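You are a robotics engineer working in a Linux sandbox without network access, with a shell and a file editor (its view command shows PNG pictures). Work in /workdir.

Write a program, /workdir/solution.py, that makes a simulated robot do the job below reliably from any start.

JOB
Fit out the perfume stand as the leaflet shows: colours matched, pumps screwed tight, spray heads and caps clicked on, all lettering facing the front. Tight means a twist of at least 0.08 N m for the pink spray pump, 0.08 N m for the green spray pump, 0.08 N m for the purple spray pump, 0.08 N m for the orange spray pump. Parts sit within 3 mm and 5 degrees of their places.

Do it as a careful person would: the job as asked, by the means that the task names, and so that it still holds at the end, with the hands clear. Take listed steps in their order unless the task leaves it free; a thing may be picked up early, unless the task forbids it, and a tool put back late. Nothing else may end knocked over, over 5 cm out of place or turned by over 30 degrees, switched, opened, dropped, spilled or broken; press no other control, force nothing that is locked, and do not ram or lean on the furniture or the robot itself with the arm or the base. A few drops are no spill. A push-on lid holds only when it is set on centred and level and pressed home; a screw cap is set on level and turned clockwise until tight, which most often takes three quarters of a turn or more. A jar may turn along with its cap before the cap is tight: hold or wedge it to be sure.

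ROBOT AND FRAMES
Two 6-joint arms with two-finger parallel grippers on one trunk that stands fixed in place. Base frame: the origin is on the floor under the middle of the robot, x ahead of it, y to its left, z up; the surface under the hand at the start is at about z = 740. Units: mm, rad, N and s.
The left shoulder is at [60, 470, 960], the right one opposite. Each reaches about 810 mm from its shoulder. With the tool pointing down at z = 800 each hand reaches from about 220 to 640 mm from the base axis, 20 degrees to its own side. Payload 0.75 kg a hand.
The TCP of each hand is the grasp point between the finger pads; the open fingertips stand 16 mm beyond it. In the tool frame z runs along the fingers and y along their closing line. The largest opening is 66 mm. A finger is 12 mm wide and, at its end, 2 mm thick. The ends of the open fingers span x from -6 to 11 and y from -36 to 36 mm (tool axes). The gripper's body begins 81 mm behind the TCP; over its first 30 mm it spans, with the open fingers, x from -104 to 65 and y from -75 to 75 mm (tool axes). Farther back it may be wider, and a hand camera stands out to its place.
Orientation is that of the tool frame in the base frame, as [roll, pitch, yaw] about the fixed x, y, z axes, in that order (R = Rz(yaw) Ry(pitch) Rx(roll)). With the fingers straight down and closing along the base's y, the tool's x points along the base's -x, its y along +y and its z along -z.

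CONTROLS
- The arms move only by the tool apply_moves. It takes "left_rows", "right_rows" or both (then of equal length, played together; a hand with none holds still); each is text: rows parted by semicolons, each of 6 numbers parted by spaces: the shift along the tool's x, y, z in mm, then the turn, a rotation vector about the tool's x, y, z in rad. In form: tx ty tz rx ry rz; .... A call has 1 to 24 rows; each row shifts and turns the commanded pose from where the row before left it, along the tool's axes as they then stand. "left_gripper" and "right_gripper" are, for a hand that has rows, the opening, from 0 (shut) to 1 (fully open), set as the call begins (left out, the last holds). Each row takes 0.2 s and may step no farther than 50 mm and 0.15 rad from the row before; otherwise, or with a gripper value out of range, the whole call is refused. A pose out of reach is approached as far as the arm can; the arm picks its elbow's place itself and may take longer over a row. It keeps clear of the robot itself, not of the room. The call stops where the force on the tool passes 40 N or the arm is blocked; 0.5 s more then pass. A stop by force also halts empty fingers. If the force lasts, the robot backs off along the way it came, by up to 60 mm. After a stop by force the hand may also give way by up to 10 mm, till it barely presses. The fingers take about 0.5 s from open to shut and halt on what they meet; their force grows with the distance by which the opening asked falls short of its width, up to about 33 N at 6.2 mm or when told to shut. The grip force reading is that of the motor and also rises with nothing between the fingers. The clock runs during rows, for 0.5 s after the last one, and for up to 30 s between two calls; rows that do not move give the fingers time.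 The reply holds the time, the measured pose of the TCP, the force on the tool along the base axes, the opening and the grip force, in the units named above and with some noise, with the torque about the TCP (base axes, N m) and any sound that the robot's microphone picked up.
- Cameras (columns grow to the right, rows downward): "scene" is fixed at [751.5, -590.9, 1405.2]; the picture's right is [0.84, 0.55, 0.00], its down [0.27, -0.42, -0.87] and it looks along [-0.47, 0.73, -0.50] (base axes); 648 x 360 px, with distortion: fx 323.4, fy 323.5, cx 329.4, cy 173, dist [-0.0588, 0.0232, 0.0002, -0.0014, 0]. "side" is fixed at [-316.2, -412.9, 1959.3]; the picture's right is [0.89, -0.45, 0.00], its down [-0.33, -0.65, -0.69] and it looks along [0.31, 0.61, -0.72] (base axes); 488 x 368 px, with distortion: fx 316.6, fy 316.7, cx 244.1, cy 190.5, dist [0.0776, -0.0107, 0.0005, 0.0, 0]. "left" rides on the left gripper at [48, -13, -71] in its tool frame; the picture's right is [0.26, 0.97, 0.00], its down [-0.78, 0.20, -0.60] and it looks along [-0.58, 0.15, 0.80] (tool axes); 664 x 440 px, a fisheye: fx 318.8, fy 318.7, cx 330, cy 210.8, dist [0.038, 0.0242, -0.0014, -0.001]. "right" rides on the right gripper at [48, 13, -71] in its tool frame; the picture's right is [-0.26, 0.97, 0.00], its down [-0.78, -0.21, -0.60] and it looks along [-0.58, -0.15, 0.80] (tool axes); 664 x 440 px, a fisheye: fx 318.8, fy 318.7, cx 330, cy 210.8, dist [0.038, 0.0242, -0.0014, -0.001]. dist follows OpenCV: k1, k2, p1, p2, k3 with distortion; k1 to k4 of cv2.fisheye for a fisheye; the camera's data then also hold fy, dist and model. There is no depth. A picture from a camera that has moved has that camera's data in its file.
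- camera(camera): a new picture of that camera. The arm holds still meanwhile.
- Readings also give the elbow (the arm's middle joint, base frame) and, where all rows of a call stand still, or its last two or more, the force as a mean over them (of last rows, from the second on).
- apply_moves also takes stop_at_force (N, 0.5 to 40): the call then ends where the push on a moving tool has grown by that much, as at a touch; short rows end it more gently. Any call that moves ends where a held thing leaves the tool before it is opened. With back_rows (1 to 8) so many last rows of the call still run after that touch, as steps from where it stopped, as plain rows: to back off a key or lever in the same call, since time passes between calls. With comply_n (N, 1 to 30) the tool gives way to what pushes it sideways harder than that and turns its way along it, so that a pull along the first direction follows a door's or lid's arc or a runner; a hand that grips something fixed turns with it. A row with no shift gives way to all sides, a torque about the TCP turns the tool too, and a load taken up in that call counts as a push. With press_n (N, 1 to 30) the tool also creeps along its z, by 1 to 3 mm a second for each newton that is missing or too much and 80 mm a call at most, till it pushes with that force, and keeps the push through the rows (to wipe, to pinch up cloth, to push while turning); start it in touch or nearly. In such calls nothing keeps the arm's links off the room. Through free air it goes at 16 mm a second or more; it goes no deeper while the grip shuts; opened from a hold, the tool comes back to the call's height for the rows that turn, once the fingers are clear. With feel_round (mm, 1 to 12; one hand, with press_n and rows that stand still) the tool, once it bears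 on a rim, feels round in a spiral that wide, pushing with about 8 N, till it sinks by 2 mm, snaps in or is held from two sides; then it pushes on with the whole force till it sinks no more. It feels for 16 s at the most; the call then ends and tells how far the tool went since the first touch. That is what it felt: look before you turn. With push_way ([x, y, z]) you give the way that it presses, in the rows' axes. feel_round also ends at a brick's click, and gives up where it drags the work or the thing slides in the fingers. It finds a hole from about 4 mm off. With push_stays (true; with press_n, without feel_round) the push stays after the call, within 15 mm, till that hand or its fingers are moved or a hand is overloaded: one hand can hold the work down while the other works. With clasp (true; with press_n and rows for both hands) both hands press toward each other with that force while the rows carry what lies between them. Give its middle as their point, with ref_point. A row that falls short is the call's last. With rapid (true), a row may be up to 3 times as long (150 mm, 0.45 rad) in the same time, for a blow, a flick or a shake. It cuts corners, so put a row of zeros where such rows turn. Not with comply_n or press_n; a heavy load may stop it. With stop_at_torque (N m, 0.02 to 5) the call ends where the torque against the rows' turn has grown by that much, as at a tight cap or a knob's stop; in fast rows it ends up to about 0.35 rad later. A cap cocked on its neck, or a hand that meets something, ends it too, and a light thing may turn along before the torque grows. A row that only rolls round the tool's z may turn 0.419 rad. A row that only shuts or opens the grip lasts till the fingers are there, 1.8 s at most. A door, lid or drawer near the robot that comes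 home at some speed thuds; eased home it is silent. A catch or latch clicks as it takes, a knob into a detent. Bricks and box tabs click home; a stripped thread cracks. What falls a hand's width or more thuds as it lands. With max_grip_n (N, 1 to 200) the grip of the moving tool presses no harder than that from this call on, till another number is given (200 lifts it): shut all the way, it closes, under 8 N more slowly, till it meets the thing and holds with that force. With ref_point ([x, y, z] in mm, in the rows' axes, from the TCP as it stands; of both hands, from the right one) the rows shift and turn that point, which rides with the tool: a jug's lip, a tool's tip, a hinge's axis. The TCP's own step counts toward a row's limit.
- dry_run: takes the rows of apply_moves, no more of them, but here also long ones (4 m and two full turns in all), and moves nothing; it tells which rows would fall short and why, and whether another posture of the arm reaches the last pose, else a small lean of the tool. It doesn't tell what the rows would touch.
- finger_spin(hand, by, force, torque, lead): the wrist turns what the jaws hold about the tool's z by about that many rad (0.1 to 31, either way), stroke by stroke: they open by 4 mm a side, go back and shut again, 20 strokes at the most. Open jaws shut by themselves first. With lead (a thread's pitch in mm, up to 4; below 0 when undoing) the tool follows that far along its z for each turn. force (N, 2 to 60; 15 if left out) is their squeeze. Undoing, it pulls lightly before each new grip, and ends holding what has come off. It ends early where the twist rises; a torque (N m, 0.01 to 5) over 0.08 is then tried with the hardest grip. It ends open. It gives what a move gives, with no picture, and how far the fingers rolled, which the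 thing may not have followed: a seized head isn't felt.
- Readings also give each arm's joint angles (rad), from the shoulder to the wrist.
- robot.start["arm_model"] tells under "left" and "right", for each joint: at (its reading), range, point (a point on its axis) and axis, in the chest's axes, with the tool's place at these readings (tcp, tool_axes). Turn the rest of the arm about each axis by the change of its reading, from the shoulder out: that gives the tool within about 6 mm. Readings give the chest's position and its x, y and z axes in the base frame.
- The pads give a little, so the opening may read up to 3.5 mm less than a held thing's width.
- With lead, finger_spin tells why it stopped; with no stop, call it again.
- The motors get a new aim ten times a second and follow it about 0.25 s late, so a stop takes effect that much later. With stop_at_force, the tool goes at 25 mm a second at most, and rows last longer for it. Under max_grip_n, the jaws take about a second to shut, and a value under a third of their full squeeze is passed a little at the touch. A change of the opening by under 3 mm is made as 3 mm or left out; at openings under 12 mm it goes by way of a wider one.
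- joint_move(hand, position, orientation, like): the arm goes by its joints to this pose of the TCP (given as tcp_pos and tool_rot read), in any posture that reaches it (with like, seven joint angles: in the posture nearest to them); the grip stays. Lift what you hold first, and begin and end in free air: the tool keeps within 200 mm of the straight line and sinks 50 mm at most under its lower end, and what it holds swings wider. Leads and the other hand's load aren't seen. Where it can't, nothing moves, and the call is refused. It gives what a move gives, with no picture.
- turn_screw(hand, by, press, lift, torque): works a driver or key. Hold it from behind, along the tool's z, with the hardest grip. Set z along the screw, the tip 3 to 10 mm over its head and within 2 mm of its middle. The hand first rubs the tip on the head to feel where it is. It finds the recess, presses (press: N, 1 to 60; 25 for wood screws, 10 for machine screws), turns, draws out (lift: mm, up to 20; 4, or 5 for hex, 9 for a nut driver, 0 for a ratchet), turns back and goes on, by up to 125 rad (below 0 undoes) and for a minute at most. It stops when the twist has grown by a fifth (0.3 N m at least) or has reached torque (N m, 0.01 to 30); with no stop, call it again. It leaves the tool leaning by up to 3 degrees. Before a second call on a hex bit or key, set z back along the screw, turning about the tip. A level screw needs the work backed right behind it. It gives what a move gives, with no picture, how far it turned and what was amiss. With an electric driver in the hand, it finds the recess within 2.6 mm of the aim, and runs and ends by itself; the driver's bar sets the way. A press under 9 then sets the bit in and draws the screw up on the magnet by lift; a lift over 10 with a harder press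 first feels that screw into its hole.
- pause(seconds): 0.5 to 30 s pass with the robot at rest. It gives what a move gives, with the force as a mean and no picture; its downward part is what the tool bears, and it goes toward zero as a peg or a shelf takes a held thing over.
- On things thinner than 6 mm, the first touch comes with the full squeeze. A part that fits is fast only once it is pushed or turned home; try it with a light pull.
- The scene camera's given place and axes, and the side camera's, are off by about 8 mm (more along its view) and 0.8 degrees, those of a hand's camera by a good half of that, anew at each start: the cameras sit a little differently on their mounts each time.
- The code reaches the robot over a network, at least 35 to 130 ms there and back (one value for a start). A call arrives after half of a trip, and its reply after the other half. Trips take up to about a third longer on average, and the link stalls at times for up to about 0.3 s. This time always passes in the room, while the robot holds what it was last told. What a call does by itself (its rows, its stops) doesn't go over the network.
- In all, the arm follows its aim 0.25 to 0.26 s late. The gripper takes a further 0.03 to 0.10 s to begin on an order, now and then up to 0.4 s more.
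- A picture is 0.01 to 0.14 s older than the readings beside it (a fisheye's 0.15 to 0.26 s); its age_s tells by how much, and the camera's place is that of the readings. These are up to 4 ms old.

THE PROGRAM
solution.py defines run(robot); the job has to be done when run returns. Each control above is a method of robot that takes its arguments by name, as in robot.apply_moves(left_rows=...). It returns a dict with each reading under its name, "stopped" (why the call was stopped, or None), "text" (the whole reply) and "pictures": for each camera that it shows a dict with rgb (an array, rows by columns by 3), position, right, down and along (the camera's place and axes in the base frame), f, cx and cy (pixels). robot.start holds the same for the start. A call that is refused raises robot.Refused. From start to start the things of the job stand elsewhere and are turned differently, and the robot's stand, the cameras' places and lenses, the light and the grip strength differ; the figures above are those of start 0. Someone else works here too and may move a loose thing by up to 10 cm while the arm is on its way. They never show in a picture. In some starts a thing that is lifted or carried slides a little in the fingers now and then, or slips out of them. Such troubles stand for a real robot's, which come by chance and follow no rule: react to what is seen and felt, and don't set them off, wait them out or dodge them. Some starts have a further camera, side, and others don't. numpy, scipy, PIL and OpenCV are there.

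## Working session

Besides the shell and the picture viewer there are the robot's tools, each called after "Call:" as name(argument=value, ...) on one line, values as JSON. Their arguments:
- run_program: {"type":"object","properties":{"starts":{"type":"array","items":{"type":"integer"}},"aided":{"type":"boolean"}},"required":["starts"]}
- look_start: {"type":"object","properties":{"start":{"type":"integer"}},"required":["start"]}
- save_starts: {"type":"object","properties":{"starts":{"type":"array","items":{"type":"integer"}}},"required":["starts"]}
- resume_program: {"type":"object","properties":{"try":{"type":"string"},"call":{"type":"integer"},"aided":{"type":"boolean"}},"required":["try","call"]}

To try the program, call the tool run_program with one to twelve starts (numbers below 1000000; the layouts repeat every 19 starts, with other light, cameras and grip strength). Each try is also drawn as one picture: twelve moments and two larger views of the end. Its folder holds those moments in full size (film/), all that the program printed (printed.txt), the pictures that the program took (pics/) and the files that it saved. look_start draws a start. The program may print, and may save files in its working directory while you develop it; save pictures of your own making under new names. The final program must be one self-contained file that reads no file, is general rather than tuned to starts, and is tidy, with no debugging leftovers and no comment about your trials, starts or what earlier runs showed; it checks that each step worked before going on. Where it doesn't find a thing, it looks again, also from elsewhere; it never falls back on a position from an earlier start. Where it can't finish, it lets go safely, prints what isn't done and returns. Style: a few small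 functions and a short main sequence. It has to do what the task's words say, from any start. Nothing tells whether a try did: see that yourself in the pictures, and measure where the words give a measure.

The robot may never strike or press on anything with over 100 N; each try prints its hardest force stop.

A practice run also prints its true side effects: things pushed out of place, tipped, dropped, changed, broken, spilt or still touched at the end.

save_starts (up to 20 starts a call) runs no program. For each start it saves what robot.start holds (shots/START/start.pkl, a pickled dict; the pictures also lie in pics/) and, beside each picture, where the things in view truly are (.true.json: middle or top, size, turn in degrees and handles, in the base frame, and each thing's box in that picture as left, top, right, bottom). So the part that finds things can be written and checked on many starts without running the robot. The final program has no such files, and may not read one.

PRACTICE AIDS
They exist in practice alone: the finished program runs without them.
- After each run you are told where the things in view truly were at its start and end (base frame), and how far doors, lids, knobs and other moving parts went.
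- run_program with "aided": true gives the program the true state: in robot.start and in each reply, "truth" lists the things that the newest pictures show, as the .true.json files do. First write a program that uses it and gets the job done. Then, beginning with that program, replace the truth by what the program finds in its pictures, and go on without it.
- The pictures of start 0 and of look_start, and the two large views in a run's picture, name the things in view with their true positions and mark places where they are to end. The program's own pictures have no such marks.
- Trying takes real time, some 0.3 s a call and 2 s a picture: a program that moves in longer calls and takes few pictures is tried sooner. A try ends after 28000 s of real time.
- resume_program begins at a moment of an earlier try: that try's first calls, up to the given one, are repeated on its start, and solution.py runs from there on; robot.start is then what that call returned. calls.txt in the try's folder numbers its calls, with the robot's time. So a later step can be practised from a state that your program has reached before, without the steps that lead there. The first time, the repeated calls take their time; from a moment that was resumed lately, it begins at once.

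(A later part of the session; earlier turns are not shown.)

```bash
cd /workdir && cat src/d_stand.py src/e_parts.py
```

```text
# ---------------------------------------------------------------- the stand and the calibration on it

POCKETS = np.array([((i - 1.5) * 57, 11, 0) for i in range(4)])
SLOT = np.array([0, -29, 0])


def segments(corners, counts):
    """Points and tangents along a chain of corners."""
    corners = np.array(corners, float)
    lines = [(a + (b - a) * np.arange(1, n + 1)[:, None] / (n + 1), np.tile(unit(b - a), (n, 1)))
             for a, b, n in zip(corners, corners[1:], counts)]
    return np.concatenate(lines, 1)


def rectangle(centre, x, y, z, counts):
    return segments(centre + np.array([(-x, -y, z), (x, -y, z), (x, y, z), (-x, y, z), (-x, -y, z)]), counts * 2)


RIM = rectangle(0, 120, 42.5, 0, (40, 14))
HOLES = np.concatenate([rectangle(p, 16.5, 16.5, -1.1, (8, 8)) for p in POCKETS]
                       + [rectangle(SLOT, 60.4, 1.6, -0.6, (24, 1))], 1)


def hole_edge(profile):
    return np.maximum(contrast(profile)[0], 0)


def stand_edges(views):
    return lambda pose, reach: [Edges(view, pose, *lines, strength, reach) for view in views
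                                for lines, strength in ((RIM, any_edge), (HOLES, hole_edge))]


def stand_guesses(view, centre, span, yaws):
    """Likely poses of the stand, from its dark holes and its grey top in the picture seen from above."""
    xs, ys = (c + np.arange(-span - 135, span + 136, 3.0) for c in centre[:2])
    image, free = view.from_above(level_grid(xs, ys, STAND_TOP))
    free = free.astype(np.float32)
    light = np.log(image.mean(2) + 10)
    dark = (cv2.GaussianBlur(light * free, (0, 0), 6) / (cv2.GaussianBlur(free, (0, 0), 6) + 1e-3) - light)
    warm = (image[..., 0] - image[..., 2]) / (image.max(2) + 5)
    grey = np.median(warm[free > 0]) - 0.08 - warm if free.any() else warm
    guesses = []
    for yaw in yaws:
        x, y, _ = np.moveaxis(carry(frame(-yaw * Z), level_grid(*[np.arange(-135, 136, 3.0)] * 2, 0)), -1, 0)
        top = (abs(x) < 120) & (abs(y) < 42.5)
        holes = top & ((abs((x + 114) % 57 - 28.5) < 16.5) & (abs(y - 11) < 16.5) | (abs(x) < 60) & (abs(y + 29) < 3))
        pattern = np.where(holes, 1, top * -holes.sum() / (top & ~holes).sum())
        outline = np.where(top, 1, -2.0 * ((abs(x) < 130) & (abs(y) < 52)))
        score = sum(cv2.matchTemplate(np.clip(seen, -top_value, top_value) * free, wanted.astype(np.float32), cv2.TM_CCORR)
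                    for seen, top_value, wanted in ((dark, 0.5, pattern), (2 * grey, 0.1, outline)))
        i, j = np.unravel_index(score.argmax(), score.shape)
        guesses.append((score.max(), frame(yaw * Z, (xs[i + 45], ys[j + 45], STAND_TOP))))
    return [pose for _, pose in sorted(guesses, key=lambda guess: -guess[0])]


def spot_stand(view, near=None):
    """The stand as one picture shows it, with its edges, or None."""
    guesses = (stand_guesses(view, (400, 20), 260, rad(np.arange(0, 360, 6)))[:6] if near is None else
               stand_guesses(view, near[:3, 3], 45, yaw_of(near) + rad(np.arange(-9, 10, 3)))[:2])
    fits = [fit(stand_edges([view]), guess, [0.05] * 3 + [15] * 3, (8, 6, 4, 3, 2, 2)) for guess in guesses]
    pose, (rim, holes), _ = max(fits, key=lambda found: sum(edges.hits().sum() for edges in found[1]))
    if holes.hits().sum() > max(70, 0.6 * holes.free.sum()) and rim.hits().sum() > max(30, 0.5 * rim.free.sum()):
        return pose, (rim, holes)


def finger_edges(view):
    """The outline of the open fingers, which ties the camera to the tool."""
    outline = segments([(-23.1, 6.04, -45), (-1.16, -0.19, 15.75), (8.5, -0.19, 15.75)], (24, 3))
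    outline = np.concatenate([outline, segments([(8.5, 1.99, 15.8), (15.1, 15.4, -16)], [16])], 1)
    points = np.vstack([(outline[0] + view.opening / 2 * Y) * (1, side, 1) for side in (1, -1)])
    tangents = np.vstack([outline[1] * (side, 1, side) for side in (1, -1)])
    tool, everywhere = view.arm.tool(view.joints), np.ones_like(view.free)
    first = Edges(view, tool, points, tangents, any_edge, 2, everywhere)
    shifts = np.array(list(itertools.product(np.arange(-9, 9.1), np.arange(-9, 9.1), np.arange(-16, 16.1, 2))))
    pixels = view.lens(carry(inv(view.arm.mount()), points) + shifts[:, None])
    light = np.log(cv2.GaussianBlur(view.image.mean(2), (0, 0), 1.5) + 10)
    score = abs(sample(light, pixels + 2.5 * first.normals) - sample(light, pixels - 2.5 * first.normals)).clip(0, 0.5).sum(1)
    guess = shift(*view.eye[:3, :3] @ shifts[score.argmax()]) @ tool
    return fit(lambda pose, reach: [Edges(view, pose, points, tangents, any_edge, reach, everywhere)],
               guess, [0.008] * 3 + [3] * 3, (5, 4, 3, 2))[1][0]


ERROR_SIZES = np.r_[rad([1, 1, 1, 2.5, 2.5, 2.5]), 1, 1, 4, 6, 6, 8, rad([0.6] * 3), 0.006]


def calibrate(arms, stand, stand_marks, finger_marks):
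    """Finds the arms' errors and the stand's pose that explain all the edges. Gives that pose."""
    def placed(x):
        return frame((yaw_of(stand) + x[-1]) * Z, (*stand[:2, 3] + x[-3:-1], STAND_TOP))

    def misses(x):
        errors = dict(zip(arms, x[:-3].reshape(len(arms), -1)))
        out = []
        for edges in stand_marks + finger_marks:
            arm = edges.view.arm
            thing = inv(arm.tool(edges.view.joints, errors[arm])) @ placed(x) if edges in stand_marks else np.eye(4)
            out.append(edges.misses(inv(arm.mount(errors[arm])) @ thing, errors[arm][15]))
        return np.concatenate(out) / 2

    sigma = np.r_[np.tile(ERROR_SIZES, len(arms)), 50, 50, 0.3]
    x = np.r_[np.concatenate([arm.errors for arm in arms]), 0, 0, 0]
    for scale in (20, 3, 0.4):
        x = least_squares(misses, sigma, scale, 2, x)[0]
    for arm, errors in zip(arms, x[:-3].reshape(len(arms), -1)):
        arm.errors = errors
    return placed(x)


# ---------------------------------------------------------------- the parts and how they look

COLOURS = ('pink', 'green', 'purple', 'orange')
ROUND = ('pump', 'head', 'cap')
RING = np.column_stack([f(np.arange(32) * np.pi / 16) for f in (np.cos, np.sin, np.zeros_like)])


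def drum(radius, low, high, bevel=0.0):
    return np.vstack([r * RING + z * Z for r, z in ((radius - bevel, low), (radius, low + bevel),
                                                    (radius, high - bevel), (radius - bevel, high))])


def block(x, y, low, high, bevel=0.0):
    half, signs = np.array([x, y, (high - low) / 2]), np.array(list(itertools.product((-1, 1), repeat=3)))
    return np.vstack([signs * (half - bevel * (1 - axis)) for axis in np.eye(3)]) + (low + high) / 2 * Z


# Convex pieces of each kind of part, and whether they are painted. The front is towards -y.
PIECES = {
    'bottle': [(block(15.9, 15.9, 0, 58.2, 1.3), True), (drum(7.5, 58.2, 70, 0.8), False)],
    'pump': [(drum(12.3, 0, 2), True), (drum(9.6, 2, 14.8, 0.7), True), (drum(5, 14.8, 17.8), True),
             (drum(1.9, 17.8, 27, 0.3), False), (drum(3.2, -11, 0), False), (drum(1.5, -48, -11), False)],
    'head': [(drum(6.2, 0, 14.2, 0.5), True)],
    'cap': [(drum(13.1, 0, 39.4, 1.0), True)],
    'plate': [(block(60, 1.5, 0, 22), True)],
}


def outlines(view, pose, pieces, spacing=3.0):
    """Points and tangents on each piece's outline that no other piece hides, and the outlines in pixels."""
    eye = carry(inv(pose), view.eye[:3, 3])
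    chains, polygons = [], []
    for corners, _ in pieces:
        ahead = unit(corners.mean(0) - eye)
        across = unit(np.cross(ahead, (0.6, 0.7, 0.1)))
        flat = (corners - eye) @ np.array([across, np.cross(ahead, across)]).T / ((corners - eye) @ ahead)[:, None]
        hull = cv2.convexHull((flat * 320).astype(np.float32), clockwise=True, returnPoints=False)[:, 0]
        loop = np.r_[hull, hull[0]]
        length = np.r_[0, np.cumsum(norm(np.diff(flat[loop], axis=0), axis=1))] * 320
        at = np.linspace(0, length[-1], int(length[-1] / spacing) + 6, endpoint=False)
        side = np.searchsorted(length, at, 'right') - 1
        edges = corners[loop[side + 1]] - corners[loop[side]]
        points = corners[loop[side]] + edges * ((at - length[side]) / np.diff(length)[side])[:, None]
        chains.append((points, unit(edges)))
        polygons.append(view.project(carry(pose, points)).astype(np.float32))
    seen = []
    for i, (points, tangents) in enumerate(chains):
        keep = np.ones(len(points), bool)
        for j, (corners, painted) in enumerate(pieces):
            low, high = corners[:, 2].min(), corners[:, 2].max()
            behind = (eye[2] > high) if pieces[i][0][:, 2].mean() > high else (eye[2] < low)
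            if j != i and not (behind and painted != pieces[i][1]):
                keep &= np.array([cv2.pointPolygonTest(polygons[j], tuple(map(float, p)), True) < -1.5 for p in polygons[i]])
        seen.append((points[keep], tangents[keep]))
    return seen, polygons


# Name, range of hue, least saturation and least brightness. Later lines overrule earlier ones.
TINTS = (('glare', 0, 360, -1, 240), ('glare', 170, 350, 0.09, 200), ('wood', 24, 60, 0.13, 0), ('gold', 35, 56, 0.43, 0),
         ('pink', 315, 365, 0.24, 0), ('green', 85, 170, 0.24, 0), ('purple', 245, 298, 0.24, 0),
         ('orange', 5, 23, 0.42, 0), ('orange', 5, 31, 0.62, 0), ('orange', 5, 35, 0.43, 215))
LABEL = {name: i for i, name in enumerate([*COLOURS, 'gold', 'wood', 'grey', 'glare', 'hidden'])}


def labels_of(colours, white):
    """Sorts pixels by hue and saturation."""
    hue, saturation, value = np.moveaxis(cv2.cvtColor((colours / white).astype(np.float32), cv2.COLOR_RGB2HSV), -1, 0)
    labels, brightness = np.full(hue.shape, LABEL['grey'], np.uint8), colours.max(-1)
    saturation[saturation * value < 7] = 0
    for name, low, high, least, dimmest in TINTS:
        labels[((hue - low) % 360 < high - low) & (saturation > least) & (brightness > dimmest)] = LABEL[name]
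    return labels


def white_of(views, stand):
    """The colour that the grey top of the stand has in these pictures."""
    grid = carry(stand, level_grid(np.arange(-115, 115, 3), np.r_[-38, -35, -22, -18, -14, -10, 34, 38], 0))
    colours = np.vstack([image[free] for image, free in (view.from_above(grid) for view in views)])
    return np.median(colours / colours.mean(1, keepdims=True), 0)


def paint_edge(view, colour, painted):
    def strength(profile):
        labels = labels_of(profile, view.arm.white)
        own, other = labels == LABEL[colour], (labels < LABEL['wood']) & (labels != LABEL[colour])
        inside, outside = own[:, :-8] | own[:, 2:-6], own[:, 8:]
        shining = (labels[:, :-8] == LABEL['glare']) & (labels[:, 8:] != LABEL['glare'])
        gate = np.select([outside, inside, shining], [0.1, 1, 0.7], 0.3) if painted else np.where(own[:, :-8], 0.1, 0.6)
        return np.minimum(any_edge(profile), 0.25 + 0.2 * any_edge(profile)) * gate * ~other[:, :-8]
    return strength


def part_edges(views, colour, *models):
    return lambda pose, reach: [Edges(view, pose, points, tangents, paint_edge(view, colour, painted), reach)
                                for view in views for pieces in models
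                                for (points, tangents), (_, painted) in zip(outlines(view, pose, pieces)[0], pieces)
                                if len(points)]


def patch(xs, zs, y):
    return np.array([(x, y, z) for x in xs for z in zs])


def disc(radius):
    return np.vstack([RING[::4] * 0.2, RING[::2] * 0.5, RING[1::2] * 0.75, RING]) * radius


# What tells apart the poses of a part that have the same outline: the step from one such pose to the next and
# their number; then the place, facing and size of the mark (a label, an opening or lettering), and its contrast.
Mark = collections.namedtuple('Mark', 'step count points facing size contrast')
MARKS = {'bottle': Mark(frame(np.pi / 2 * Z), 4, patch(np.linspace(-9, 9, 6), [23, 26, 29, 41, 45, 49], -15.9), -Y, 20, 0),
         'pump': Mark(np.eye(4), 1, disc(9), -Z, 0, 1),
         'head': Mark(frame(np.pi * X, 14.2 * Z), 2, disc(4), -Z, 8, 0.1),
         'cap': Mark(frame(np.pi * X, 39.4 * Z), 2, disc(10), -Z, 20, 0.14),
         'plate': Mark(frame(np.pi * Z), 2, patch(np.linspace(-45, 45, 46), [11.5, 13, 14.5], -1.5), -Y, 8, 0.1)}


class Part:
    """A loose part. Its pose is None until it has been seen."""

    def __init__(self, kind, colour):
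        self.kind, self.colour, self.name = kind, colour, '%s %s' % (colour, kind)
        self.pieces, self.mark, self.pose, self.fitted = PIECES[kind], MARKS[kind], None, False
        self.corners = np.vstack([corners for corners, _ in self.pieces])
        self.top = [(block(60, 1.5, 9, 22), True)] if kind == 'plate' else self.pieces[:4]
        self.body = np.vstack([corners for corners, painted in self.top if painted])
        self.evidence, self.inspected, self.last, self.handle = np.zeros(self.mark.count), False, None, None
        self.searches, self.mishaps, self.moves, self.turned, self.tight = 0, 0, 0, 0.0, False

    def done(self):
        return self.fitted and (self.tight or self.kind != 'pump')

    def solids(self):
        return [] if self.pose is None else [carry(self.pose, corners) for corners, _ in self.pieces]

    def middle(self):
        return carry(self.pose, self.body.mean(0))

    def alike(self):
        return [self.pose @ np.linalg.matrix_power(self.mark.step, k) for k in range(self.mark.count)]
```

```bash
cd /workdir && cat src/f_find.py src/g_plan.py
```

```text
# ---------------------------------------------------------------- finding parts

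WORKSPACE = np.array([(170, -560, TABLE + 2), (760, 600, TABLE + 84)])
TRAY_TOP, RACK_TOP, VOXEL = 748.0, 801.0, 4.0


def votes(views, points):
    """For each label and point, in how many pictures the point falls on that label."""
    counts = np.zeros((len(LABEL), len(points)), np.float32)
    for view in views:
        counts[view.labels_at(view.project(points)), np.arange(len(points))] += 1
    return counts


def nearest_views(views, point, count=10):
    """The closest of the pictures that show a point."""
    seeing = [view for view in views if view.labels_at(view.project(point)) != LABEL['hidden']]
    return sorted(seeing, key=lambda view: norm(view.eye[:3, 3] - point))[:count]


def outside(solids, points):
    """How far points lie outside the nearest of some convex solids."""
    faces = [ConvexHull(corners).equations for corners in solids]
    return np.min([(points @ face[:, :3].T + face[:, 3]).max(1) for face in faces], 0, initial=99)


def voxels(low, high, step):
    return np.stack(np.meshgrid(*[np.arange(a, b, step) for a, b in zip(low, high)]), -1).reshape(-1, 3)


def trust_for(colour):
    """How much each label says about a colour. Glare and other colours may merely hide it."""
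    return np.array([{colour: 1, 'wood': 1, 'grey': 1, 'hidden': 0}.get(name, 0.4) for name in LABEL])


def coloured(counts, colour):
    return counts[LABEL[colour]] > 0.45 * trust_for(colour) @ counts + 0.6


def clumps(points, radius, count):
    """The middles of the largest heaps of points, seen from above."""
    middles = []
    while len(points) > 2 and len(middles) < count:
        tree = cKDTree(points[:, :2])
        near, far = (tree.query_ball_point(points[:, :2], r, return_length=True) for r in (radius, 2 * radius))
        densest = points[np.argmax(near - 0.3 * far)]
        heap = norm(points[:, :2] - densest[:2], axis=1) < 1.3 * radius
        middles.append(points[heap].mean(0))
        points = points[norm(points[:, :2] - middles[-1][:2], axis=1) > 1.5 * radius]
    return middles


def postures(kind):
    """The ways in which a part may stand or lie, with the heights of its origin, leaving out those that look alike."""
    standing = {'bottle': range(0, 90, 15), 'plate': range(0, 180, 3)}.get(kind, [0])
    lying = {'pump': range(0, 360, 20), 'plate': []}.get(kind, range(0, 180, 15))
    floors = np.array([TABLE, TRAY_TOP, STAND_TOP])
    tipped = frame(rad(99 if kind == 'pump' else 90) * X)
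    radius = -carry(tipped, PIECES[kind][0][0])[:, 2].min()
    return ([(frame(rad(yaw) * Z), [RACK_TOP] if kind == 'pump' else floors) for yaw in standing]
            + [(frame(rad(yaw) * Z) @ tipped, floors + radius) for yaw in lying])


def likeness(views, part, pose, body, moves=np.zeros((1, 3))):
    """For each move of a pose: how much more of the part's colour lies just inside its outline than just outside."""
    total, weight = np.zeros(len(moves)), np.zeros(len(moves))
    colour = np.array([{part.colour: 1, 'glare': 0.4}.get(name, 0) for name in LABEL])
    trust = trust_for(part.colour)
    body, middle = carry(pose, body), carry(pose, body.mean(0))
    for view in views:
        hull = cv2.convexHull(view.project(body).astype(np.float32))[:, 0]
        loop = np.vstack([hull, hull[:1]])
        length = np.r_[0, np.cumsum(norm(np.diff(loop, axis=0), axis=1))]
        rim = np.column_stack([np.interp(np.arange(36) * length[-1] / 36, length, side) for side in loop.T])
        out = unit(np.roll(rim, -1, 0) - np.roll(rim, 1, 0))[:, ::-1] * [1, -1]
        rim = rim + (view.project(middle + moves) - view.project(middle))[:, None]
        for gap in np.array([1, 1.5]) + np.array([0.1, 0.3]) * cv2.contourArea(hull) / length[-1]:
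            inner, outer = view.labels_at(rim - gap * out), view.labels_at(rim + gap * out)
            seen = trust[inner] * (outer != LABEL['hidden'])
            total, weight = total + (seen * (colour[inner] - colour[outer])).sum(1), weight + seen.sum(1)
    return total / (weight + 20)


def guesses(views, part, points):
    """For each heap of coloured points, the pose in which a part looks most like it. The best comes first."""
    found, size = [], np.ptp(part.body, axis=0).max()
    span = np.linspace(-1, 1, 9) * min(4 + size / 5, 16)
    for middle in clumps(points, size / 2, 10):
        near, tries = nearest_views(views, middle, 8), []
        for turn, heights in postures(part.kind):
            pose = shift(*(middle - carry(turn, part.body.mean(0)))[:2], heights[0]) @ turn
            moves = np.array(list(itertools.product(span, span, np.subtract(heights, heights[0]))))
            scores = likeness(near, part, pose, part.body, moves)
            tries.append((scores.max(), shift(*moves[scores.argmax()]) @ pose))
        found.append(max(tries, key=lambda guess: guess[0]))
    return [pose for _, pose in sorted(found, key=lambda guess: -guess[0])]


def top_faces(part, pose):
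    """A bottle's upper face. It keeps its colour in pictures in which the sides mirror the table."""
    heights = part.body @ pose[2, :3].round()
    return [part.body[heights > heights.max() - 2]] if part.kind == 'bottle' else []


def resemblance(views, part, pose):
    """Above 1 where the pictures clearly show a part at a pose."""
    least = 0.27 if part.kind == 'plate' else 0.42
    return max(likeness(views, part, pose, body)[0] for body in [part.body] + top_faces(part, pose)) / least


def refine(views, part, pose, reaches=(10, 7, 5, 3, 2, 2)):
    """Fits a part's outline to the pictures. Gives the pose and the number of points that then lie on edges."""
    tilt, pieces = (0.002, part.top) if abs(pose[2, 2]) > 0.99 else (0.08 if part.kind == 'pump' else 0.01, part.pieces)
    models = [pieces] + [[(face, True), pieces[1]] for face in top_faces(part, pose)]
    pose, edges, _ = fit(part_edges(views, part.colour, *models), pose, [tilt, tilt, 0.12, 4, 4, 1.5], reaches,
                         shift(*carry(pose, part.body.mean(0))))
    return pose, sum(marks.hits().sum() for marks in edges)


def reversals(part, pose):
    """The poses of a lying part that only its unpainted pieces tell apart."""
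    turns = {'bottle': 2, 'pump': 18}.get(part.kind, 1) if pose[2, 2] < 0.5 else 1
    middle = shift(*carry(pose, part.body.mean(0)))
    return [middle @ frame(2 * np.pi * i / turns * Z) @ inv(middle) @ pose for i in range(turns)]


def recognise(views, part, points):
    """Gives a part the pose at which the pictures show it, or None."""
    part.pose = None
    for guess in guesses(views, part, points)[:2]:
        near = nearest_views(views, carry(guess, part.body.mean(0)), 8)
        pose = max((refine(near[:5], part, pose, (8, 5, 3)) for pose in reversals(part, guess)), key=lambda found: found[1])[0]
        pose = refine(near, part, pose)[0]
        DBG.append((part.name, round(resemblance(near, part, pose), 2), len(near)))
        if resemblance(near, part, pose) > 1:
            part.pose, part.searches = pose, 0
            part.evidence = expectation(part)
            return


def mark_shows(view, part, pose):
    """From -1 to 1: how surely a picture shows a part's mark where this pose has it."""
    points = carry(pose, part.mark.points)
    towards = view.eye[:3, 3] - points.mean(0)
    facing = unit(towards) @ pose[:3, :3] @ part.mark.facing
    pixels = view.project(points)
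    labels = view.labels_at(pixels)
    if facing < 0.2 or (labels == LABEL['hidden']).mean() > 0.1:
        return 0
    weight, own = min(facing * part.mark.size * 27 / norm(towards), 1) ** 2, labels == LABEL[part.colour]
    if part.kind == 'bottle':
        label = part.mark.points[:, 2] > 35
        return weight * own[~label].mean() ** 2 * (1 - 2 * own[label].mean())
    light = np.log(sample(view.image, pixels[None])[0].mean(1) + 10)
    plane = np.c_[part.mark.points, np.ones(len(points))]
    mottling = np.std(light - plane @ np.linalg.lstsq(plane, light, rcond=None)[0])
    DBG.append((part.name, round(facing, 2), round(weight, 2), round(own.mean(), 2), round(mottling, 3)))
    return weight * (own.mean() > 0.35) * np.clip(2 * mottling / part.mark.contrast - 2, -1, 1)


def in_front(view, part, solids):
    """Those solids that may hide a part in a picture."""
    return [solid for solid in solids if norm(solid.mean(0) - view.eye[:3, 3]) < norm(part.middle() - view.eye[:3, 3])]


def turn_right_way(views, part, others):
    """Adds what the pictures tell about a part's mark, and takes the likeliest look-alike pose. Tells if that is another."""
    for view in views:
        clear = view.past(in_front(view, part, others))
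        part.evidence += [mark_shows(clear, part, pose) for pose in part.alike()]
    best = np.argmax(part.evidence + 0.01 * (np.arange(part.mark.count) == 0))
    part.pose, part.evidence = part.alike()[best], np.roll(part.evidence, -best)
    return best > 0


def expectation(part):
    """Before a mark is seen: standing parts are likely upright, and a plate likely faces the robot."""
    return np.array([-pose[:3, :3] @ part.mark.facing @ {'plate': X, 'bottle': 0 * X}.get(part.kind, Z) for pose in part.alike()]) / 2


def find_parts(views, parts, known, low=WORKSPACE[0], high=WORKSPACE[1]):
    """Looks for parts, the largest first. Known are the solids that they cannot be in, by colour."""
    points = voxels(np.maximum(low, WORKSPACE[0]), np.minimum(high, WORKSPACE[1]), VOXEL)
    counts = votes(views, points)
    for colour in {part.colour for part in parts}:
        left, taken = points[coloured(counts, colour)], list(known.get(colour, []))
        left = left[outside(known[None], left) > 3]
        for part in sorted((part for part in parts if part.colour == colour), key=lambda part: -ConvexHull(part.body).volume):
            clear = [view.past(taken) for view in views]
            left = left[coloured(votes(clear, left), colour)]
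            recognise(clear, part, left)
            taken += part.solids()


def find_leaflet(views):
    """The leaflet as a flight of solids. Its dark print lies on a plane that leans away from the robot."""
    points = voxels((380, -520, TABLE + 30), (900, 620, TABLE + 290), 6.0)
    seen, dark = np.zeros((2, len(points)))
    for view in views:
        light, pixels = view.image.mean(2), view.project(points)
        ink = light < 0.7 * cv2.morphologyEx(light, cv2.MORPH_CLOSE, np.ones((25, 25)))
        column, row = np.clip(pixels + 0.5, 0, np.subtract(light.shape[::-1], 1)).astype(int).T
        seen, dark = seen + view.free[row, column], dark + view.free[row, column] * ink[row, column]
    points = points[(dark > 0.7 * seen + 1) & (points[:, 2] > TABLE + 85)]
    planes = [frame(rad(yaw) * Z, TABLE * Z) @ frame(rad(20) * Y) for yaw in range(-30, 31)]
    depths = [np.sort(carry(inv(plane), points)[:, 0]) for plane in planes]
    crowds = np.array([np.searchsorted(d, d + 8) - np.searchsorted(d, d - 8) for d in depths])
    if not crowds.size or crowds.max() < 30:
        return []
    i, j = np.unravel_index(crowds.argmax(), crowds.shape)
    local = carry(inv(planes[i]), points)
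    print_on = np.sort(local[abs(local[:, 0] - depths[i][j]) < 8, 1])
    first = np.argmax(np.searchsorted(print_on, print_on + 410) - np.arange(len(print_on)))
    side = print_on[(print_on >= print_on[first]) & (print_on < print_on[first] + 410)]
    foot = frame(yaw_of(planes[i]) * Z) @ shift(depths[i][j] / np.cos(rad(20)), (side[0] + side[-1]) / 2)
    DBG.append((crowds.max(), len(points), side[-1] - side[0]))
    half = 235 - (side[-1] - side[0] - 380) / 2
    return [carry(foot, block(70 - 0.18 * z, half, TABLE, TABLE + z + 15) + (64 + 0.18 * z) * X) for z in range(0, 300, 15)]


def bare_table(views):
    """Spots with room round them where the pictures show the bare table."""
    grid = level_grid(np.arange(200, 700, 5.0), np.arange(-450, 551, 5.0), TABLE)
    seen, bare = np.zeros((2, *grid.shape[:2]))
    for view in views:
        labels, light = view.labels_at(view.project(grid)), view.from_above(grid)[0].mean(2)
        bare += np.isin(labels, [LABEL['wood'], LABEL['glare']]) & (light > 0.6 * np.percentile(view.image.mean(2), 85))
        seen += labels != LABEL['hidden']
    spare = 5 * cv2.distanceTransform(np.pad(bare > 0.5 * seen + 0.5, 1).astype(np.uint8), cv2.DIST_L2, 5)[1:-1, 1:-1]
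    spots = []
    for point in sorted(grid[spare > 28], key=lambda point: abs(point[1])):
        if all(norm(point - other) > 35 + abs(point[1]) / 5 for other in spots):
            spots.append(point)
    return spots


# ---------------------------------------------------------------- room to move, and the choice of grasps

CELL, MAP_CORNER, MAP_SIZE = 2.0, np.array([-100, -900]), (550, 900)
BASE_PLATE = block(140, 800, TABLE, 833) + 38 * X
PAD = 2.0
BODY = np.array([(x, y, z) for z, xs, ys in (
    (-60, (30, 48, 66), (-22, 0, 22)), (-81, (-35, -13, 8, 30), np.linspace(-75, 75, 8)), (-84, (-104, -81, -58), (-27, 0, 27)),
    (-111, (-35, 30), (-75, 75)), (-135, (-104, -70), (-27, 27)), (-150, (-45, 0, 45), (-45, 0, 45)), (-200, (-50, 0, 50), (-50, 0, 50)))
    for x in xs for y in ys])

# Where a part is held: height on it, depth beyond the tool point, width, spare room a side, force, and extra cost.
Handle = collections.namedtuple('Handle', 'height depth width spare force cost')
HANDLES = {'bottle': [Handle(46, 7, 32, 6, 25, 0)],
           'pump': [Handle(12, 10, 19.2, 6, 25, 0), Handle(14, 10, 19.2, 6, 25, 0.4)]
           + [Handle(height, 12, 3, 4, 15, 4) for height in (-20, -32, -43)],
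           'head': [Handle(8.5, 10, 12.4, 5, 25, 0), Handle(8.5, 13, 12.4, 5, 25, 2)],
           'cap': [Handle(26, 5, 26, 4, 20, 0)],
           'plate': [Handle(18.5, 12.3, 3, 4, 200, 0)]}
PLATE_ASIDE = 40


def cells(points):
    return (np.asarray(points)[..., :2] - MAP_CORNER) / CELL


def finger_points(opening):
    """Points all over both fingers, in the tool frame."""
    corners = fingers(opening)
    corners[..., 1] = np.clip(corners[..., 1], -opening / 2 - 27, opening / 2 + 27)
    shares = np.array([0, 0.08, 0.17, 0.3, 0.45, 0.65, 0.85])[:, None, None, None]
    sections = np.concatenate([corners[:, 0] + shares * (corners[:, 1] - corners[:, 0]), corners[:, 1:].swapaxes(0, 1)])
    weights = np.array([[(1 - a) * (1 - b), (1 - a) * b, a * (1 - b), a * b] for a in np.linspace(0, 1, 4) for b in (0, 0.5, 1)])
    return (weights @ sections).reshape(-1, 3)


class Room:
    """Height maps of the things on the table, widened by margins."""

    def __init__(self, floor, solids):
        heights = np.full(MAP_SIZE, floor, np.float32)
        for corners in sorted(solids, key=lambda corners: corners[:, 2].max()):
            hull = cv2.convexHull((cells(corners)[:, ::-1] * 8).round().astype(np.int32))
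            cv2.fillConvexPoly(heights, hull, float(corners[:, 2].max()), shift=3)
        self.tight, self.easy, self.wide = (
            cv2.dilate(np.maximum(heights, floor + more), cv2.getStructuringElement(cv2.MORPH_ELLIPSE, (size, size)))
            for size, more in ((3, 0), (7, 0), (15, 15)))
        self.narrow = cv2.erode(heights, cv2.getStructuringElement(cv2.MORPH_ELLIPSE, (3, 3)))

    @staticmethod
    def gap(heights, poses, points):
        """For each pose, how far its points stay above a height map."""
        spots = points @ poses[..., :3, :3].swapaxes(-1, -2) + poses[..., None, :3, 3]
        i, j = np.moveaxis(np.clip(cells(spots) + 0.5, 0, np.subtract(MAP_SIZE, 1)).astype(int), -1, 0)
        return (spots[..., 2] - heights[i, j]).min(-1)

    def headroom(self, poses, opening, load=None, close=False):
        """How far the hand and its load could sink and still travel safely, or at least pass close by."""
        points = np.vstack([finger_points(opening)[::2], BODY] + ([] if load is None else [load]))
        return self.gap(self.easy, poses, points) - 5 if close else self.gap(self.wide, poses, points) - 15


def route(arm, goal, room, opening, load=None):
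    """A joint path to a pose that keeps clear of everything, by rising and pulling in at its ends if need be."""
    ends = np.array([arm.tool(), goal])
    turns = [[q for rise, pull in ((0, 0), (25, 0), (60, 0), (30, 30), (110, 0), (60, 70), (110, 50), (160, 100), (160, 200))
              for q in [arm.solve(shift(*rise * Z + pull * unit((arm.shoulder - end[:3, 3]) * [1, 1, 0])) @ end)]
              if within_limits(q, -0.05) or not rise] for end in ends]
    ways = [np.array([arm.joints, a, b, turns[1][0]]) for a, b in itertools.product(*turns) if within_limits(turns[1][0], -0.05)]
    ways.sort(key=lambda stops: abs(np.diff(stops, axis=0)).max(1).sum())
    for close in (False, True):
        least = min(room.headroom(ends, opening, load, close).min(), 0) - 1
        for path in map(joint_path, ways):
            steps = np.vstack([np.linspace(a, b, 4)[1:] for a, b in zip([arm.joints, *path], path)])
            if all(room.headroom(arm.tool(q), opening, load, close) >= least for q in steps):
                return path
    raise NoWay('the %s hand finds no free way' % arm.side)


def grasps_of(kind, handle):
    """Tool poses in the part's frame, from above and leaning about the closing line, and their extra costs."""
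    spins = rad({'bottle': (0, 90, 180, 270), 'plate': (0, 180)}.get(kind, (90, 270)))
    leans = rad(np.r_[0, np.outer([5, 10, 15, 20, 30, 40, 50, 60, 75, 90, 100, 110, 125], [1, -1]).ravel()])
    grasps = [(frame(spin * Z, (aside, 0, handle.height + 2.5 * abs(np.sin(lean)) * (kind == 'pump')))
               @ frame((np.pi + lean) * Y) @ shift(-PAD, 0, -handle.depth),
               handle.cost + abs(lean) + 2 * lean ** 2 * (kind in ROUND))
              for spin in spins for lean in leans for aside in ((PLATE_ASIDE, -PLATE_ASIDE) if kind == 'plate' else [0])]
    return tuple(map(np.array, zip(*grasps)))


def hand_costs(arms, tools, room, opening, level, lift):
    """For each arm and tool pose, how awkward it is to come down to it. Infinite where that cannot be done."""
    costs = np.full((len(arms), len(tools)), np.inf)
    usable = np.flatnonzero((abs(tools[:, 2, 1]) < 0.2) & (tools[:, 2, 2] < -0.35))
    usable = usable[np.any([arm.reaches(tools[usable], 0.03) for arm in arms], 0)]
    if not len(usable):
        return costs
    tools, tips = tools[usable], finger_points(opening)
    free = ((room.gap(room.narrow, tools, tips) > 0.5) & (room.gap(room.wide, tools, BODY) > 4)
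            & ((tools[:, 2, :3] @ tips.T).min(1) + tools[:, 2, 3] > level))
    cost = 2 * np.arccos(-tools[:, 2, 2].clip(-1, 1)) + 8 * abs(tools[:, 2, 1])
    cost += 1.5 * (room.gap(room.easy, tools, tips) < 0.5) + 10 * (room.gap(room.tight, tools, tips) < 0.5)
    hovers = tools.copy()
    hovers[:, 2, 3] += np.maximum(-room.headroom(tools, opening), lift)
    for row, arm in zip(costs, arms):
        joints = np.array([arm.solve(tools), arm.solve(hovers)])
        margins = np.minimum(joints - LOWEST, HIGHEST - joints).min(0)
        strain = (np.clip(1 - margins / 0.35, 0, 1) ** 2).sum(1) + 0.1 * abs(joints[0, :, 5])
        strain += 2 * np.clip(1.3 - joints[0, :, 2], 0, 1) ** 2
        row[usable] = np.where(free & (margins > 0.03).all(1), cost + 2 * strain, np.inf)
    return costs


def first_leg(costs, start, goal, rests):
    """The hand and grasp (as an index) and the place to carry a part to: the goal, else a rest on the way to it."""
    places, table, here, rest_table = [goal], costs(goal)[None], costs(start), None
    best = np.inf, None, None
    for _ in range(4):
        i, grasp = np.unravel_index(np.argmin(table + here), table.shape)
        if table[i, grasp] + here[grasp] < best[0]:
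            best = table[i, grasp] + here[grasp], grasp, places[i]
        if best[0] < 8 or not rests:
            break
        rest_table = np.array([costs(place) for place in rests]) if rest_table is None else rest_table
        places, table = rests, rest_table + (rest_table + table.min(0)).min(1, keepdims=True) + 4
    note('plan', round(best[0], 1))
    return best[1:]
```

```bash
cd /workdir && cat src/h_bench.py src/i_watch.py
```

```text
# ---------------------------------------------------------------- the bench: moving about and looking

def down(heading=0.0, pitch=0.0, roll=0.0, at=(0, 0, 0)):
    """A pose with the fingers down and the camera looking along the heading."""
    return frame(heading * Z, at) @ frame(-pitch * Y) @ frame(roll * X) @ frame(np.pi * Y)


def gaze(point, distance, heading, pitch, roll=0.0):
    """A tool pose from which the camera sees a point clear of the fingers."""
    return down(heading, pitch, roll, point) @ shift(0.24 * distance - 48, 0, 71 - distance)


def leaning(arm, point, angle):
    """A turn about a point that tips a hand above it back towards the shoulder."""
    return frame(rad(angle) * np.cross(unit((point - arm.shoulder) * [1, 1, 0]), Z), point)


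class Bench:
    """The arms and all that is known about the things on the table."""

    def __init__(self, robot):
        self.arms = [Arm(robot, side) for side in ('left', 'right')]
        self.parts = {(kind, colour): Part(kind, colour) for kind in ('bottle', 'pump', 'head', 'cap') for colour in COLOURS}
        self.parts['plate', 'gold'] = Part('plate', 'gold')
        self.stand, self.fixtures, self.views, self.holes, self.holder, self.bare = None, [BASE_PLATE], [], [], [], []
        self.floor, self.out, self.held, self.hold, self.upsets = TABLE + 85, set(self.arms), None, None, 0

    def solids(self, *without):
        return [solid for part in self.parts.values() if part not in without for solid in part.solids()]

    def furniture(self):
        return self.fixtures + ([] if self.stand is None else [carry(self.stand, block(120, 42.5, -30, 0))])

    def room(self, *without):
        return Room(self.floor, self.furniture() + self.solids(self.held, *without))

    def load(self):
        return None if self.held is None else carry(self.hold, self.held.corners[::5])

    def shift_stand(self, pose):
        """Takes a new pose of the stand, and moves what is in it along."""
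        for part in self.parts.values():
            if part.fitted:
                part.pose = pose @ inv(self.stand) @ part.pose
        self.stand = pose

    def park(self, arm):
        if arm in self.out:
            arm.follow(route(arm, down(at=(290, 500 * arm.sign, 1020)), self.room(), arm.opening, self.load()))
            self.out.remove(arm)

    def move(self, arm, goal, opening=None, rest=0):
        """Takes a hand to a pose, with the other one out of its way."""
        for other in self.out - {arm}:
            self.park(other)
        self.out.add(arm)
        path = route(arm, goal, self.room(), max(arm.opening, opening or 0), self.load())
        last = path[-2] if len(path) > 1 else arm.joints
        path = [*path[:-1], (last + 3 * path[-1]) / 4, path[-1]]
        arm.follow(path, rest, **({} if opening is None else {arm.side + '_gripper': opening / OPEN}))

    def clearance(self, tool, opening, least):
        """How far above a pose the hand is clear of everything."""
        return max(least, -float(self.room().headroom(tool, opening, self.load())))

    def rise(self, arm, least=20):
        """Lifts a hand straight up until it is clear, or as far as it reaches."""
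        tool = arm.tool()
        goals = [shift(z=up) @ tool for up in np.linspace(self.clearance(tool, arm.opening, least), 0, 9)]
        arm.line(next((goal for goal in goals if arm.reaches(goal, -0.04)), tool), 10)

    def usable(self, arm, poses):
        """Those of some poses that a hand can safely take."""
        poses = np.array(poses)
        poses = poses[arm.reaches(poses, 0.04)]
        return poses[self.room().headroom(poses, OPEN if self.held is None else arm.opening, self.load()) > 0]

    def look(self, arm, poses):
        """A picture from the first of these poses that the hand can get to, or None."""
        for pose in self.usable(arm, poses)[:4]:
            try:
                self.move(arm, pose, OPEN if self.held is None else None, rest=2)
            except NoWay:
                continue
            return self.picture(arm)

    def picture(self, arm):
        view = View(arm)
        view.load = [] if self.held is None else [carry(arm.tool() @ self.hold, corners) for corners, _ in self.held.pieces]
        return view

    def share_seen(self, arm, tool, points):
        """The share of some points that a hand's camera would see from a pose, with the fingers open."""
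        view = next(view for view in self.views if view.arm is arm)
        return (view.labels_at(view.lens(carry(inv(tool @ arm.mount()), points))) != LABEL['hidden']).mean()

    def look_along(self, arm, tool, points=None):
        """Two pictures of the place that a tool pose aims at, from its left and its right, with some points in sight."""
        inward, views = unit((arm.shoulder - tool[:3, 3]) * [1, 1, 0]), []
        for side in (1, -1):
            poses = [shift(*up * Z + pull * inward) @ tool @ shift(-ahead, side * aside, -back)
                     for pull in (0, 25, 60) for back in (55, 75, 100, 130) for aside, ahead, up in SIDE_STEPS]
            if points is not None:
                poses.sort(key=lambda pose: -min(round(5 * self.share_seen(arm, pose, points) - 0.3), 5))
            views.append(self.look(arm, poses))
        if not any(views):
            raise NoWay('the %s hand cannot look there' % arm.side)
        return [view for view in views if view]

    def circle(self, arm, centre, stations):
        """Pictures of a place from many sides. A station is a turn, a pitch, a roll and a distance."""
        bearing = np.arctan2(*(centre - arm.shoulder)[1::-1])
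        views = [self.look(arm, [leaning(arm, centre, lean) @ gaze((0, 0, 0), distance + more, bearing + rad(turn), rad(pitch), rad(roll))
                                 for more in (0, 30, 60, 120) for lean in range(0, 50, 5)]) for turn, pitch, roll, distance in stations]
        return [view for view in views if view]

    def overview(self, arm, height):
        """Pictures of this arm's half of the table."""
        views = [self.look(arm, [down(rad(heading) * arm.sign, rad(pitch), 0, (x, y * arm.sign, height))])
                 for x, y, pitch, heading in OVERVIEW]
        return [view for view in views if view]

    def nearest_arm(self, point):
        return min(self.arms, key=lambda arm: norm(arm.shoulder - point))


SIDE_STEPS = ((28, 15, 0), (28, 15, 25), (28, 0, 20), (28, -15, 0), (10, 30, 10), (10, -10, 0), (15, 0, 45))
OVERVIEW = ((230, 400, 0, 0), (390, 390, 12, 10), (390, 220, 12, 0), (230, 230, 0, 0), (230, 60, 0, 0), (360, 50, 12, -15))
STATIONS = ((0, 0, 0, 290), (60, 0, 0, 230), (100, 0, 20, 250), (45, 30, 0, 270),
            (0, 35, 0, 300), (-45, 25, 0, 260), (-100, 0, -20, 250), (-60, 0, 0, 230))


def calibrate_on_stand(bench):
    """Finds the stand and calibrates both arms on it."""
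    for height in (1000, 1060):
        bench.views = [view for arm in bench.arms for view in bench.overview(arm, height)]
        sightings = [found for found in map(spot_stand, bench.views) if found]
        if sightings:
            break
    else:
        raise Trouble('the stand is not to be seen')
    bench.stand = max(sightings, key=lambda found: found[1][1].hits().sum())[0]
    stand_marks = [edges for _, marks in sightings for edges in marks]
    finger_marks = [finger_edges(view) for view in bench.views]
    bench.stand = calibrate(bench.arms, bench.stand, stand_marks, finger_marks)
    for arm in bench.arms[::-1]:
        for view in bench.circle(arm, bench.stand[:3, 3], STATIONS):
            bench.views.append(view)
            found = spot_stand(view, bench.stand) or spot_stand(view)
            stand_marks += found[1] if found else []
        bench.stand = calibrate(bench.arms, bench.stand, stand_marks, finger_marks)
    for view in bench.views:
        view.place()
    for arm in bench.arms:
        arm.white = white_of([view for view in bench.views if view.arm is arm], bench.stand)


def add_holders(bench):
    """The pumps' rack and the plate's holder, which lie under those parts."""
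    pumps = [bench.parts['pump', colour].pose for colour in COLOURS]
    bench.holes = [np.r_[pose[:2, 3], RACK_TOP] for pose in pumps if pose is not None and pose[2, 2] > 0.9]
    if len(bench.holes) > 1:
        a, b = max(itertools.combinations(bench.holes, 2), key=lambda pair: norm(pair[0] - pair[1]))
        rack = frame(np.arctan2(*(b - a)[1::-1]) * Z, (a + b) / 2 * [1, 1, 0])
        bench.fixtures.append(carry(rack, block(157 - norm(b - a) / 2, 15, TABLE, RACK_TOP)))
    if bench.parts['plate', 'gold'].pose is not None:
        bench.holder = bench.parts['plate', 'gold'].alike()
        bench.fixtures.append(carry(bench.holder[0], block(66, 9, -9, 9)))


def survey(bench):
    """Finds everything on the table."""
    calibrate_on_stand(bench)
    bench.fixtures += find_leaflet(bench.views)
    bench.bare = bare_table(bench.views)
    identify(bench, bench.views, list(bench.parts.values()))
    search(bench)
    add_holders(bench)
    bench.floor = TABLE


# ---------------------------------------------------------------- keeping track of the things

def identify(bench, views, parts, low=WORKSPACE[0], high=WORKSPACE[1]):
    """Looks for parts in pictures, and tells which way round they are."""
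    known = {None: [solid for solid in bench.fixtures if solid[:, 2].max() > RACK_TOP + 1]}
    for part in bench.parts.values():
        known.setdefault(part.colour, []).extend([] if part in parts else part.solids())
    find_parts(views, parts, known, low, high)
    for part in parts:
        if part.pose is not None:
            turn_right_way(views, part, bench.solids(part))
            part.last, part.inspected = part.middle(), False
        note('identify', part.name, None if part.pose is None else (part.pose[:3, 3], part.pose[:3, 2]), part.evidence)


def search(bench, wanted=None):
    """Looks for each lost part from several sides: where it was last, or by its like, and then all over the table."""
    for part in bench.parts.values():
        if part.pose is None and (part is wanted or not part.searches):
            part.searches += 1
            like = [other.last for other in bench.parts.values() if other.kind == part.kind and other.last is not None]
            centre = np.r_[(np.mean(like or [bench.stand[:3, 3]], 0) if part.last is None else part.last)[:2], STAND_TOP]
            views = bench.circle(bench.nearest_arm(centre), centre, np.roll(STATIONS, part.searches, 0)[[0, 1, 3, 4, 6]])
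            identify(bench, views, [part], centre - 160, centre + 160)
            if part.pose is None:
                views += [view for arm in bench.arms for view in bench.overview(arm, 1040 - 13 * (part.searches % 6))]
                identify(bench, views, [part])


def lose(part, why):
    part.pose, part.fitted = None, False
    raise Trouble('the %s %s' % (part.name, why))


def look_at(bench, part, pose):
    """A picture that shows where a pose has a part's mark, as squarely as a hand can manage; or None."""
    points, facing, room, options = carry(pose, part.mark.points), pose[:3, :3] @ part.mark.facing, bench.room(part), []
    spot = points.mean(0)
    points = np.vstack([spot + 12 * RING[::4], spot + 1.3 * (points[::3] - spot)])
    for bearing, out, up in itertools.product(rad(np.arange(0, 360, 30)), (70, 120, 170), (130, 190)):
        eye = spot + up * Z - out * np.array([np.cos(bearing), np.sin(bearing), 0])
        sharpness = unit(eye - spot) @ facing / norm(eye - spot)
        if sharpness > 0.0012 and room.gap(room.tight, np.eye(4), np.linspace(spot, eye, 30)[1:]) > 0:
            for arm, turn, lean in itertools.product(bench.arms, rad([0, -45, 45]), (0, 20, 40)):
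                tool = leaning(arm, eye, lean) @ down(bearing + turn) @ shift(*-arm.mount()[:3, 3])
                if arm.reaches(tool, 0.04) and bench.share_seen(arm, tool, points) == 1:
                    options.append((sharpness * (1 if arm in bench.out else 0.6) - 1e-5 * lean, arm, tool))
    options.sort(key=lambda option: -option[0])
    for arm in dict.fromkeys(arm for _, arm, _ in options):
        view = bench.look(arm, [tool for _, other, tool in options if other is arm])
        if view:
            return view


def inspect(bench, part):
    """Looks at a part from more sides while it is not clear which way round it is."""
    tried = []
    while not part.inspected:
        rivals = [pose for pose, evidence in zip(part.alike(), part.evidence) if evidence > part.evidence[0] - 0.7]
        untried = [pose for pose in rivals if not any(np.allclose(pose, other, atol=0.1) for other in tried)]
        part.inspected = len(rivals) == 1 or not untried
        if not part.inspected:
            tried.append(untried[0])
            view = look_at(bench, part, untried[0])
            turn_right_way([view] if view else [], part, bench.solids(part))
            note('inspect', part.name, bool(view), part.evidence)


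def notice_moves(bench, views):
    """Marks as lost the loose parts in whose places the pictures show nothing."""
    for part in bench.parts.values():
        if part.pose is not None and not part.fitted and part is not bench.held:
            points = part.middle() + 0.6 * (carry(part.pose, part.body[::5]) - part.middle())
            near = [view.past(in_front(view, part, bench.furniture())) for view in views
                    if norm(view.eye[:3, 3] - part.middle()) < 300]
            counts = votes(near, points).sum(1) / len(points)
            if counts[LABEL['wood']] + counts[LABEL['grey']] > 1.5 and counts[LABEL[part.colour]] < 0.02:
                note('gone', part.name, counts)
                part.pose = None


def locate(bench, part, views):
    """Measures a loose part in close pictures."""
    others = [view.past(in_front(view, part, bench.solids(part))) for view in views]
    pose, _ = refine(others, part, part.pose)
    note('locate', part.name, pose[:3, 3] - part.pose[:3, 3], np.degrees(turn_of(pose @ inv(part.pose))), resemblance(others, part, pose))
    if resemblance(others, part, pose) < 0.7:
        lose(part, 'is not where it was')
    part.pose = pose
    part.last = part.middle()
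    notice_moves(bench, views)


def measure_hold(bench, views):
    """Measures how the held part sits between the fingers. Gives how far it has moved there."""
    part, before = bench.held, bench.hold
    if part.kind == 'plate':  # The camera sees it edge-on, which tells less than the grasp does.
        return 0
    alike = bench.solids(*[other for other in bench.parts.values() if other.colour != part.colour or other is part])
    in_hand = [view.past(alike) for view in views]
    for view in in_hand:
        view.eye = view.arm.mount()
    downward = unit(views[0].arm.tool()[2, :3] * [-1, 0, -1])
    axes = frame(np.column_stack([np.cross(Y, downward), Y, downward]), (PAD, 0, part.handle.depth))
    fits = []
    for drop, tilt in itertools.product((0, 4, 8), rad([0, -12, 12])):
        pose, edges, _ = fit(part_edges(in_hand, part.colour, part.pieces), axes @ frame(tilt * Y, drop * Z) @ inv(axes) @ before,
                             [0.01, 0.04, 0.01, 0.7, 0.4, 2], (10, 6, 4, 2, 2), axes)
        fits.append((share_found(edges, 15) - 0.1 * bool(fits), pose))
        if fits[0][0] > 0.6:
            break
    share, pose = max(fits, key=lambda found: found[0])
    note('hold', part.name, (inv(axes) @ pose @ inv(before) @ axes)[:3, 3], np.degrees(turn_of(inv(axes) @ pose @ inv(before) @ axes)), np.round([f[0] for f in fits], 2), sum(e.free.sum() for e in edges), views[0].opening)
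    bench.hold = pose if share > 0.4 else before
    for view in views:
        view.load = [carry(view.arm.tool(view.joints) @ bench.hold, corners) for corners, _ in part.pieces]
    return norm(carry(before, part.corners) - carry(bench.hold, part.corners), axis=1).max()


def fit_stand(bench, views, guess, reaches=(12, 8, 5, 3, 2, 2)):
    """Fits the stand's edges where the parts leave them in sight. Gives its pose and the edges."""
    solids = [carry(guess @ inv(bench.stand), solid) if part.fitted else solid
              for part in bench.parts.values() if part is not bench.held for solid in part.solids()]
    clear = [view.past(solids + view.load) for view in views]
    return fit(stand_edges(clear), guess, [0.002, 0.002, 0.04, 4, 4, 1.5], reaches)[:2]


def measure_stand(bench, views):
    """Measures the stand in close pictures. Tells whether it is still about where it was."""
    pose, edges = fit_stand(bench, views, bench.stand)
    note('stand', pose[:3, 3] - bench.stand[:3, 3], np.degrees(turn_of(pose @ inv(bench.stand))), share_found(edges), sum(e.free.sum() for e in edges))
    if in_sight(edges) > 40 and share_found(edges) < 0.35:
        find_stand_again(bench)
        return False
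    bench.shift_stand(frame(yaw_of(pose) * Z, pose[:3, 3]))
    return True


def find_stand_again(bench):
    """Looks for the stand round its last place."""
    centre, arm = bench.stand[:3, 3], next(iter(bench.out))
    views = bench.circle(arm if bench.held else bench.nearest_arm(centre), centre, STATIONS[::2])
    guesses = [bench.stand] + [guess for view in views
                               for guess in stand_guesses(view, centre, 120, yaw_of(bench.stand) + rad(np.arange(-45, 46, 5)))[:3]]
    fits = [fit_stand(bench, views, guess, (10, 8, 6, 4, 3, 2)) for guess in guesses]
    pose, edges = max(fits, key=lambda found: sum(marks.hits().sum() for marks in found[1]))
    note('stand again', pose[:3, 3] - centre, share_found(edges))
    if share_found(edges) > 0.4:
        bench.shift_stand(frame(yaw_of(pose) * Z, pose[:3, 3]))


def stack_of(bench, colour):
    """The parts of a colour that are in the stand, from the bottom up."""
    return [part for part in bench.parts.values() if part.colour == colour and part.fitted]


def measure_stack(bench, views, colour):
    """Fits a bottle in the stand, with what is on it, to pictures. Tells whether the top part is there, or None if it is hidden."""
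    stack = stack_of(bench, colour)
    bottle, pieces = stack[0], [(block(15.9, 15.9, 20, 58.2, 1.3), True)] + (stack[0].pieces[1:] if len(stack) == 1 else [])
    for part in stack[1:]:
        height = carry(inv(bottle.pose), part.pose[:3, 3])[2]
        pieces = [piece for piece in pieces if piece[0][:, 2].min() < height - 3] + [(c + height * Z, paint) for c, paint in part.top]
    clear = [view.past(view.load + in_front(view, bottle, bench.solids(bench.held, *stack))) for view in views]
    pose, edges, _ = fit(part_edges(clear, colour, pieces), bottle.pose, [0.002, 0.002, 0.02, 1.5, 1.5, 1], (8, 6, 4, 3, 2, 2))
    top = [marks for marks in edges if len(stack) == 1 or marks.points[:, 2].min() > height - 0.1]
    note('stack', stack[-1].name, pose[:3, 3] - bottle.pose[:3, 3], share_found(edges), share_found(top), sum(e.free.sum() for e in top))
    change = pose @ inv(bottle.pose)
    for part in stack if len(views) == 2 else []:
        part.pose = change @ part.pose
    return bool(share_found(top) > 0.25) if in_sight(top) > 12 else None


def confirm_stack(bench, arm, views, colour):
    """Measures a stack. Its top part counts as lost if it is not locked on and further pictures do not show it either."""
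    top = stack_of(bench, colour)[-1]
    if measure_stack(bench, views, colour) is False and (top.kind == 'bottle' or not top.done()):
        if not measure_stack(bench, bench.circle(arm, top.middle(), STATIONS[1::2]), colour):
            lose(top, 'is not in its seat')


def check_plate(bench, plate):
    """A name plate that is not down in its slot at both ends counts as loose again."""
    view = look_at(bench, plate, plate.pose)
    views = [view] if view else bench.circle(bench.nearest_arm(plate.middle()), plate.middle(), STATIONS[1::2])
    clear = [view.past(in_front(view, plate, bench.solids(plate))) for view in views]
    tries = [frame(tilt * Y, 60 * abs(tilt) * Z) for tilt in (0, 0.075, -0.075)]
    shapes = [[(np.vstack([block(60, 1.5, 9, 10), carry(tilt, block(60, 1.5, 21, 22))]), True)] for tilt in tries]
    fits = [fit(part_edges(clear, plate.colour, shape), plate.pose, [0.002, 0.002, 0.005, 2, 1.5, 0.7], (8, 4, 2)) for shape in shapes]
    shares = np.array([share_found(edges, 40) for _, edges, _ in fits])
    note('plate', len(views), shares, [f[0][:3, 3] - plate.pose[:3, 3] for f in fits], in_sight(fits[0][1]), resemblance(clear, plate, fits[0][0]))
    if shares.max() < 0.2:
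        lose(plate, 'is not in its slot')
    if shares.max() > shares[0] + 0.12:
        plate.pose, plate.fitted = plate.pose @ tries[shares.argmax()], False
```

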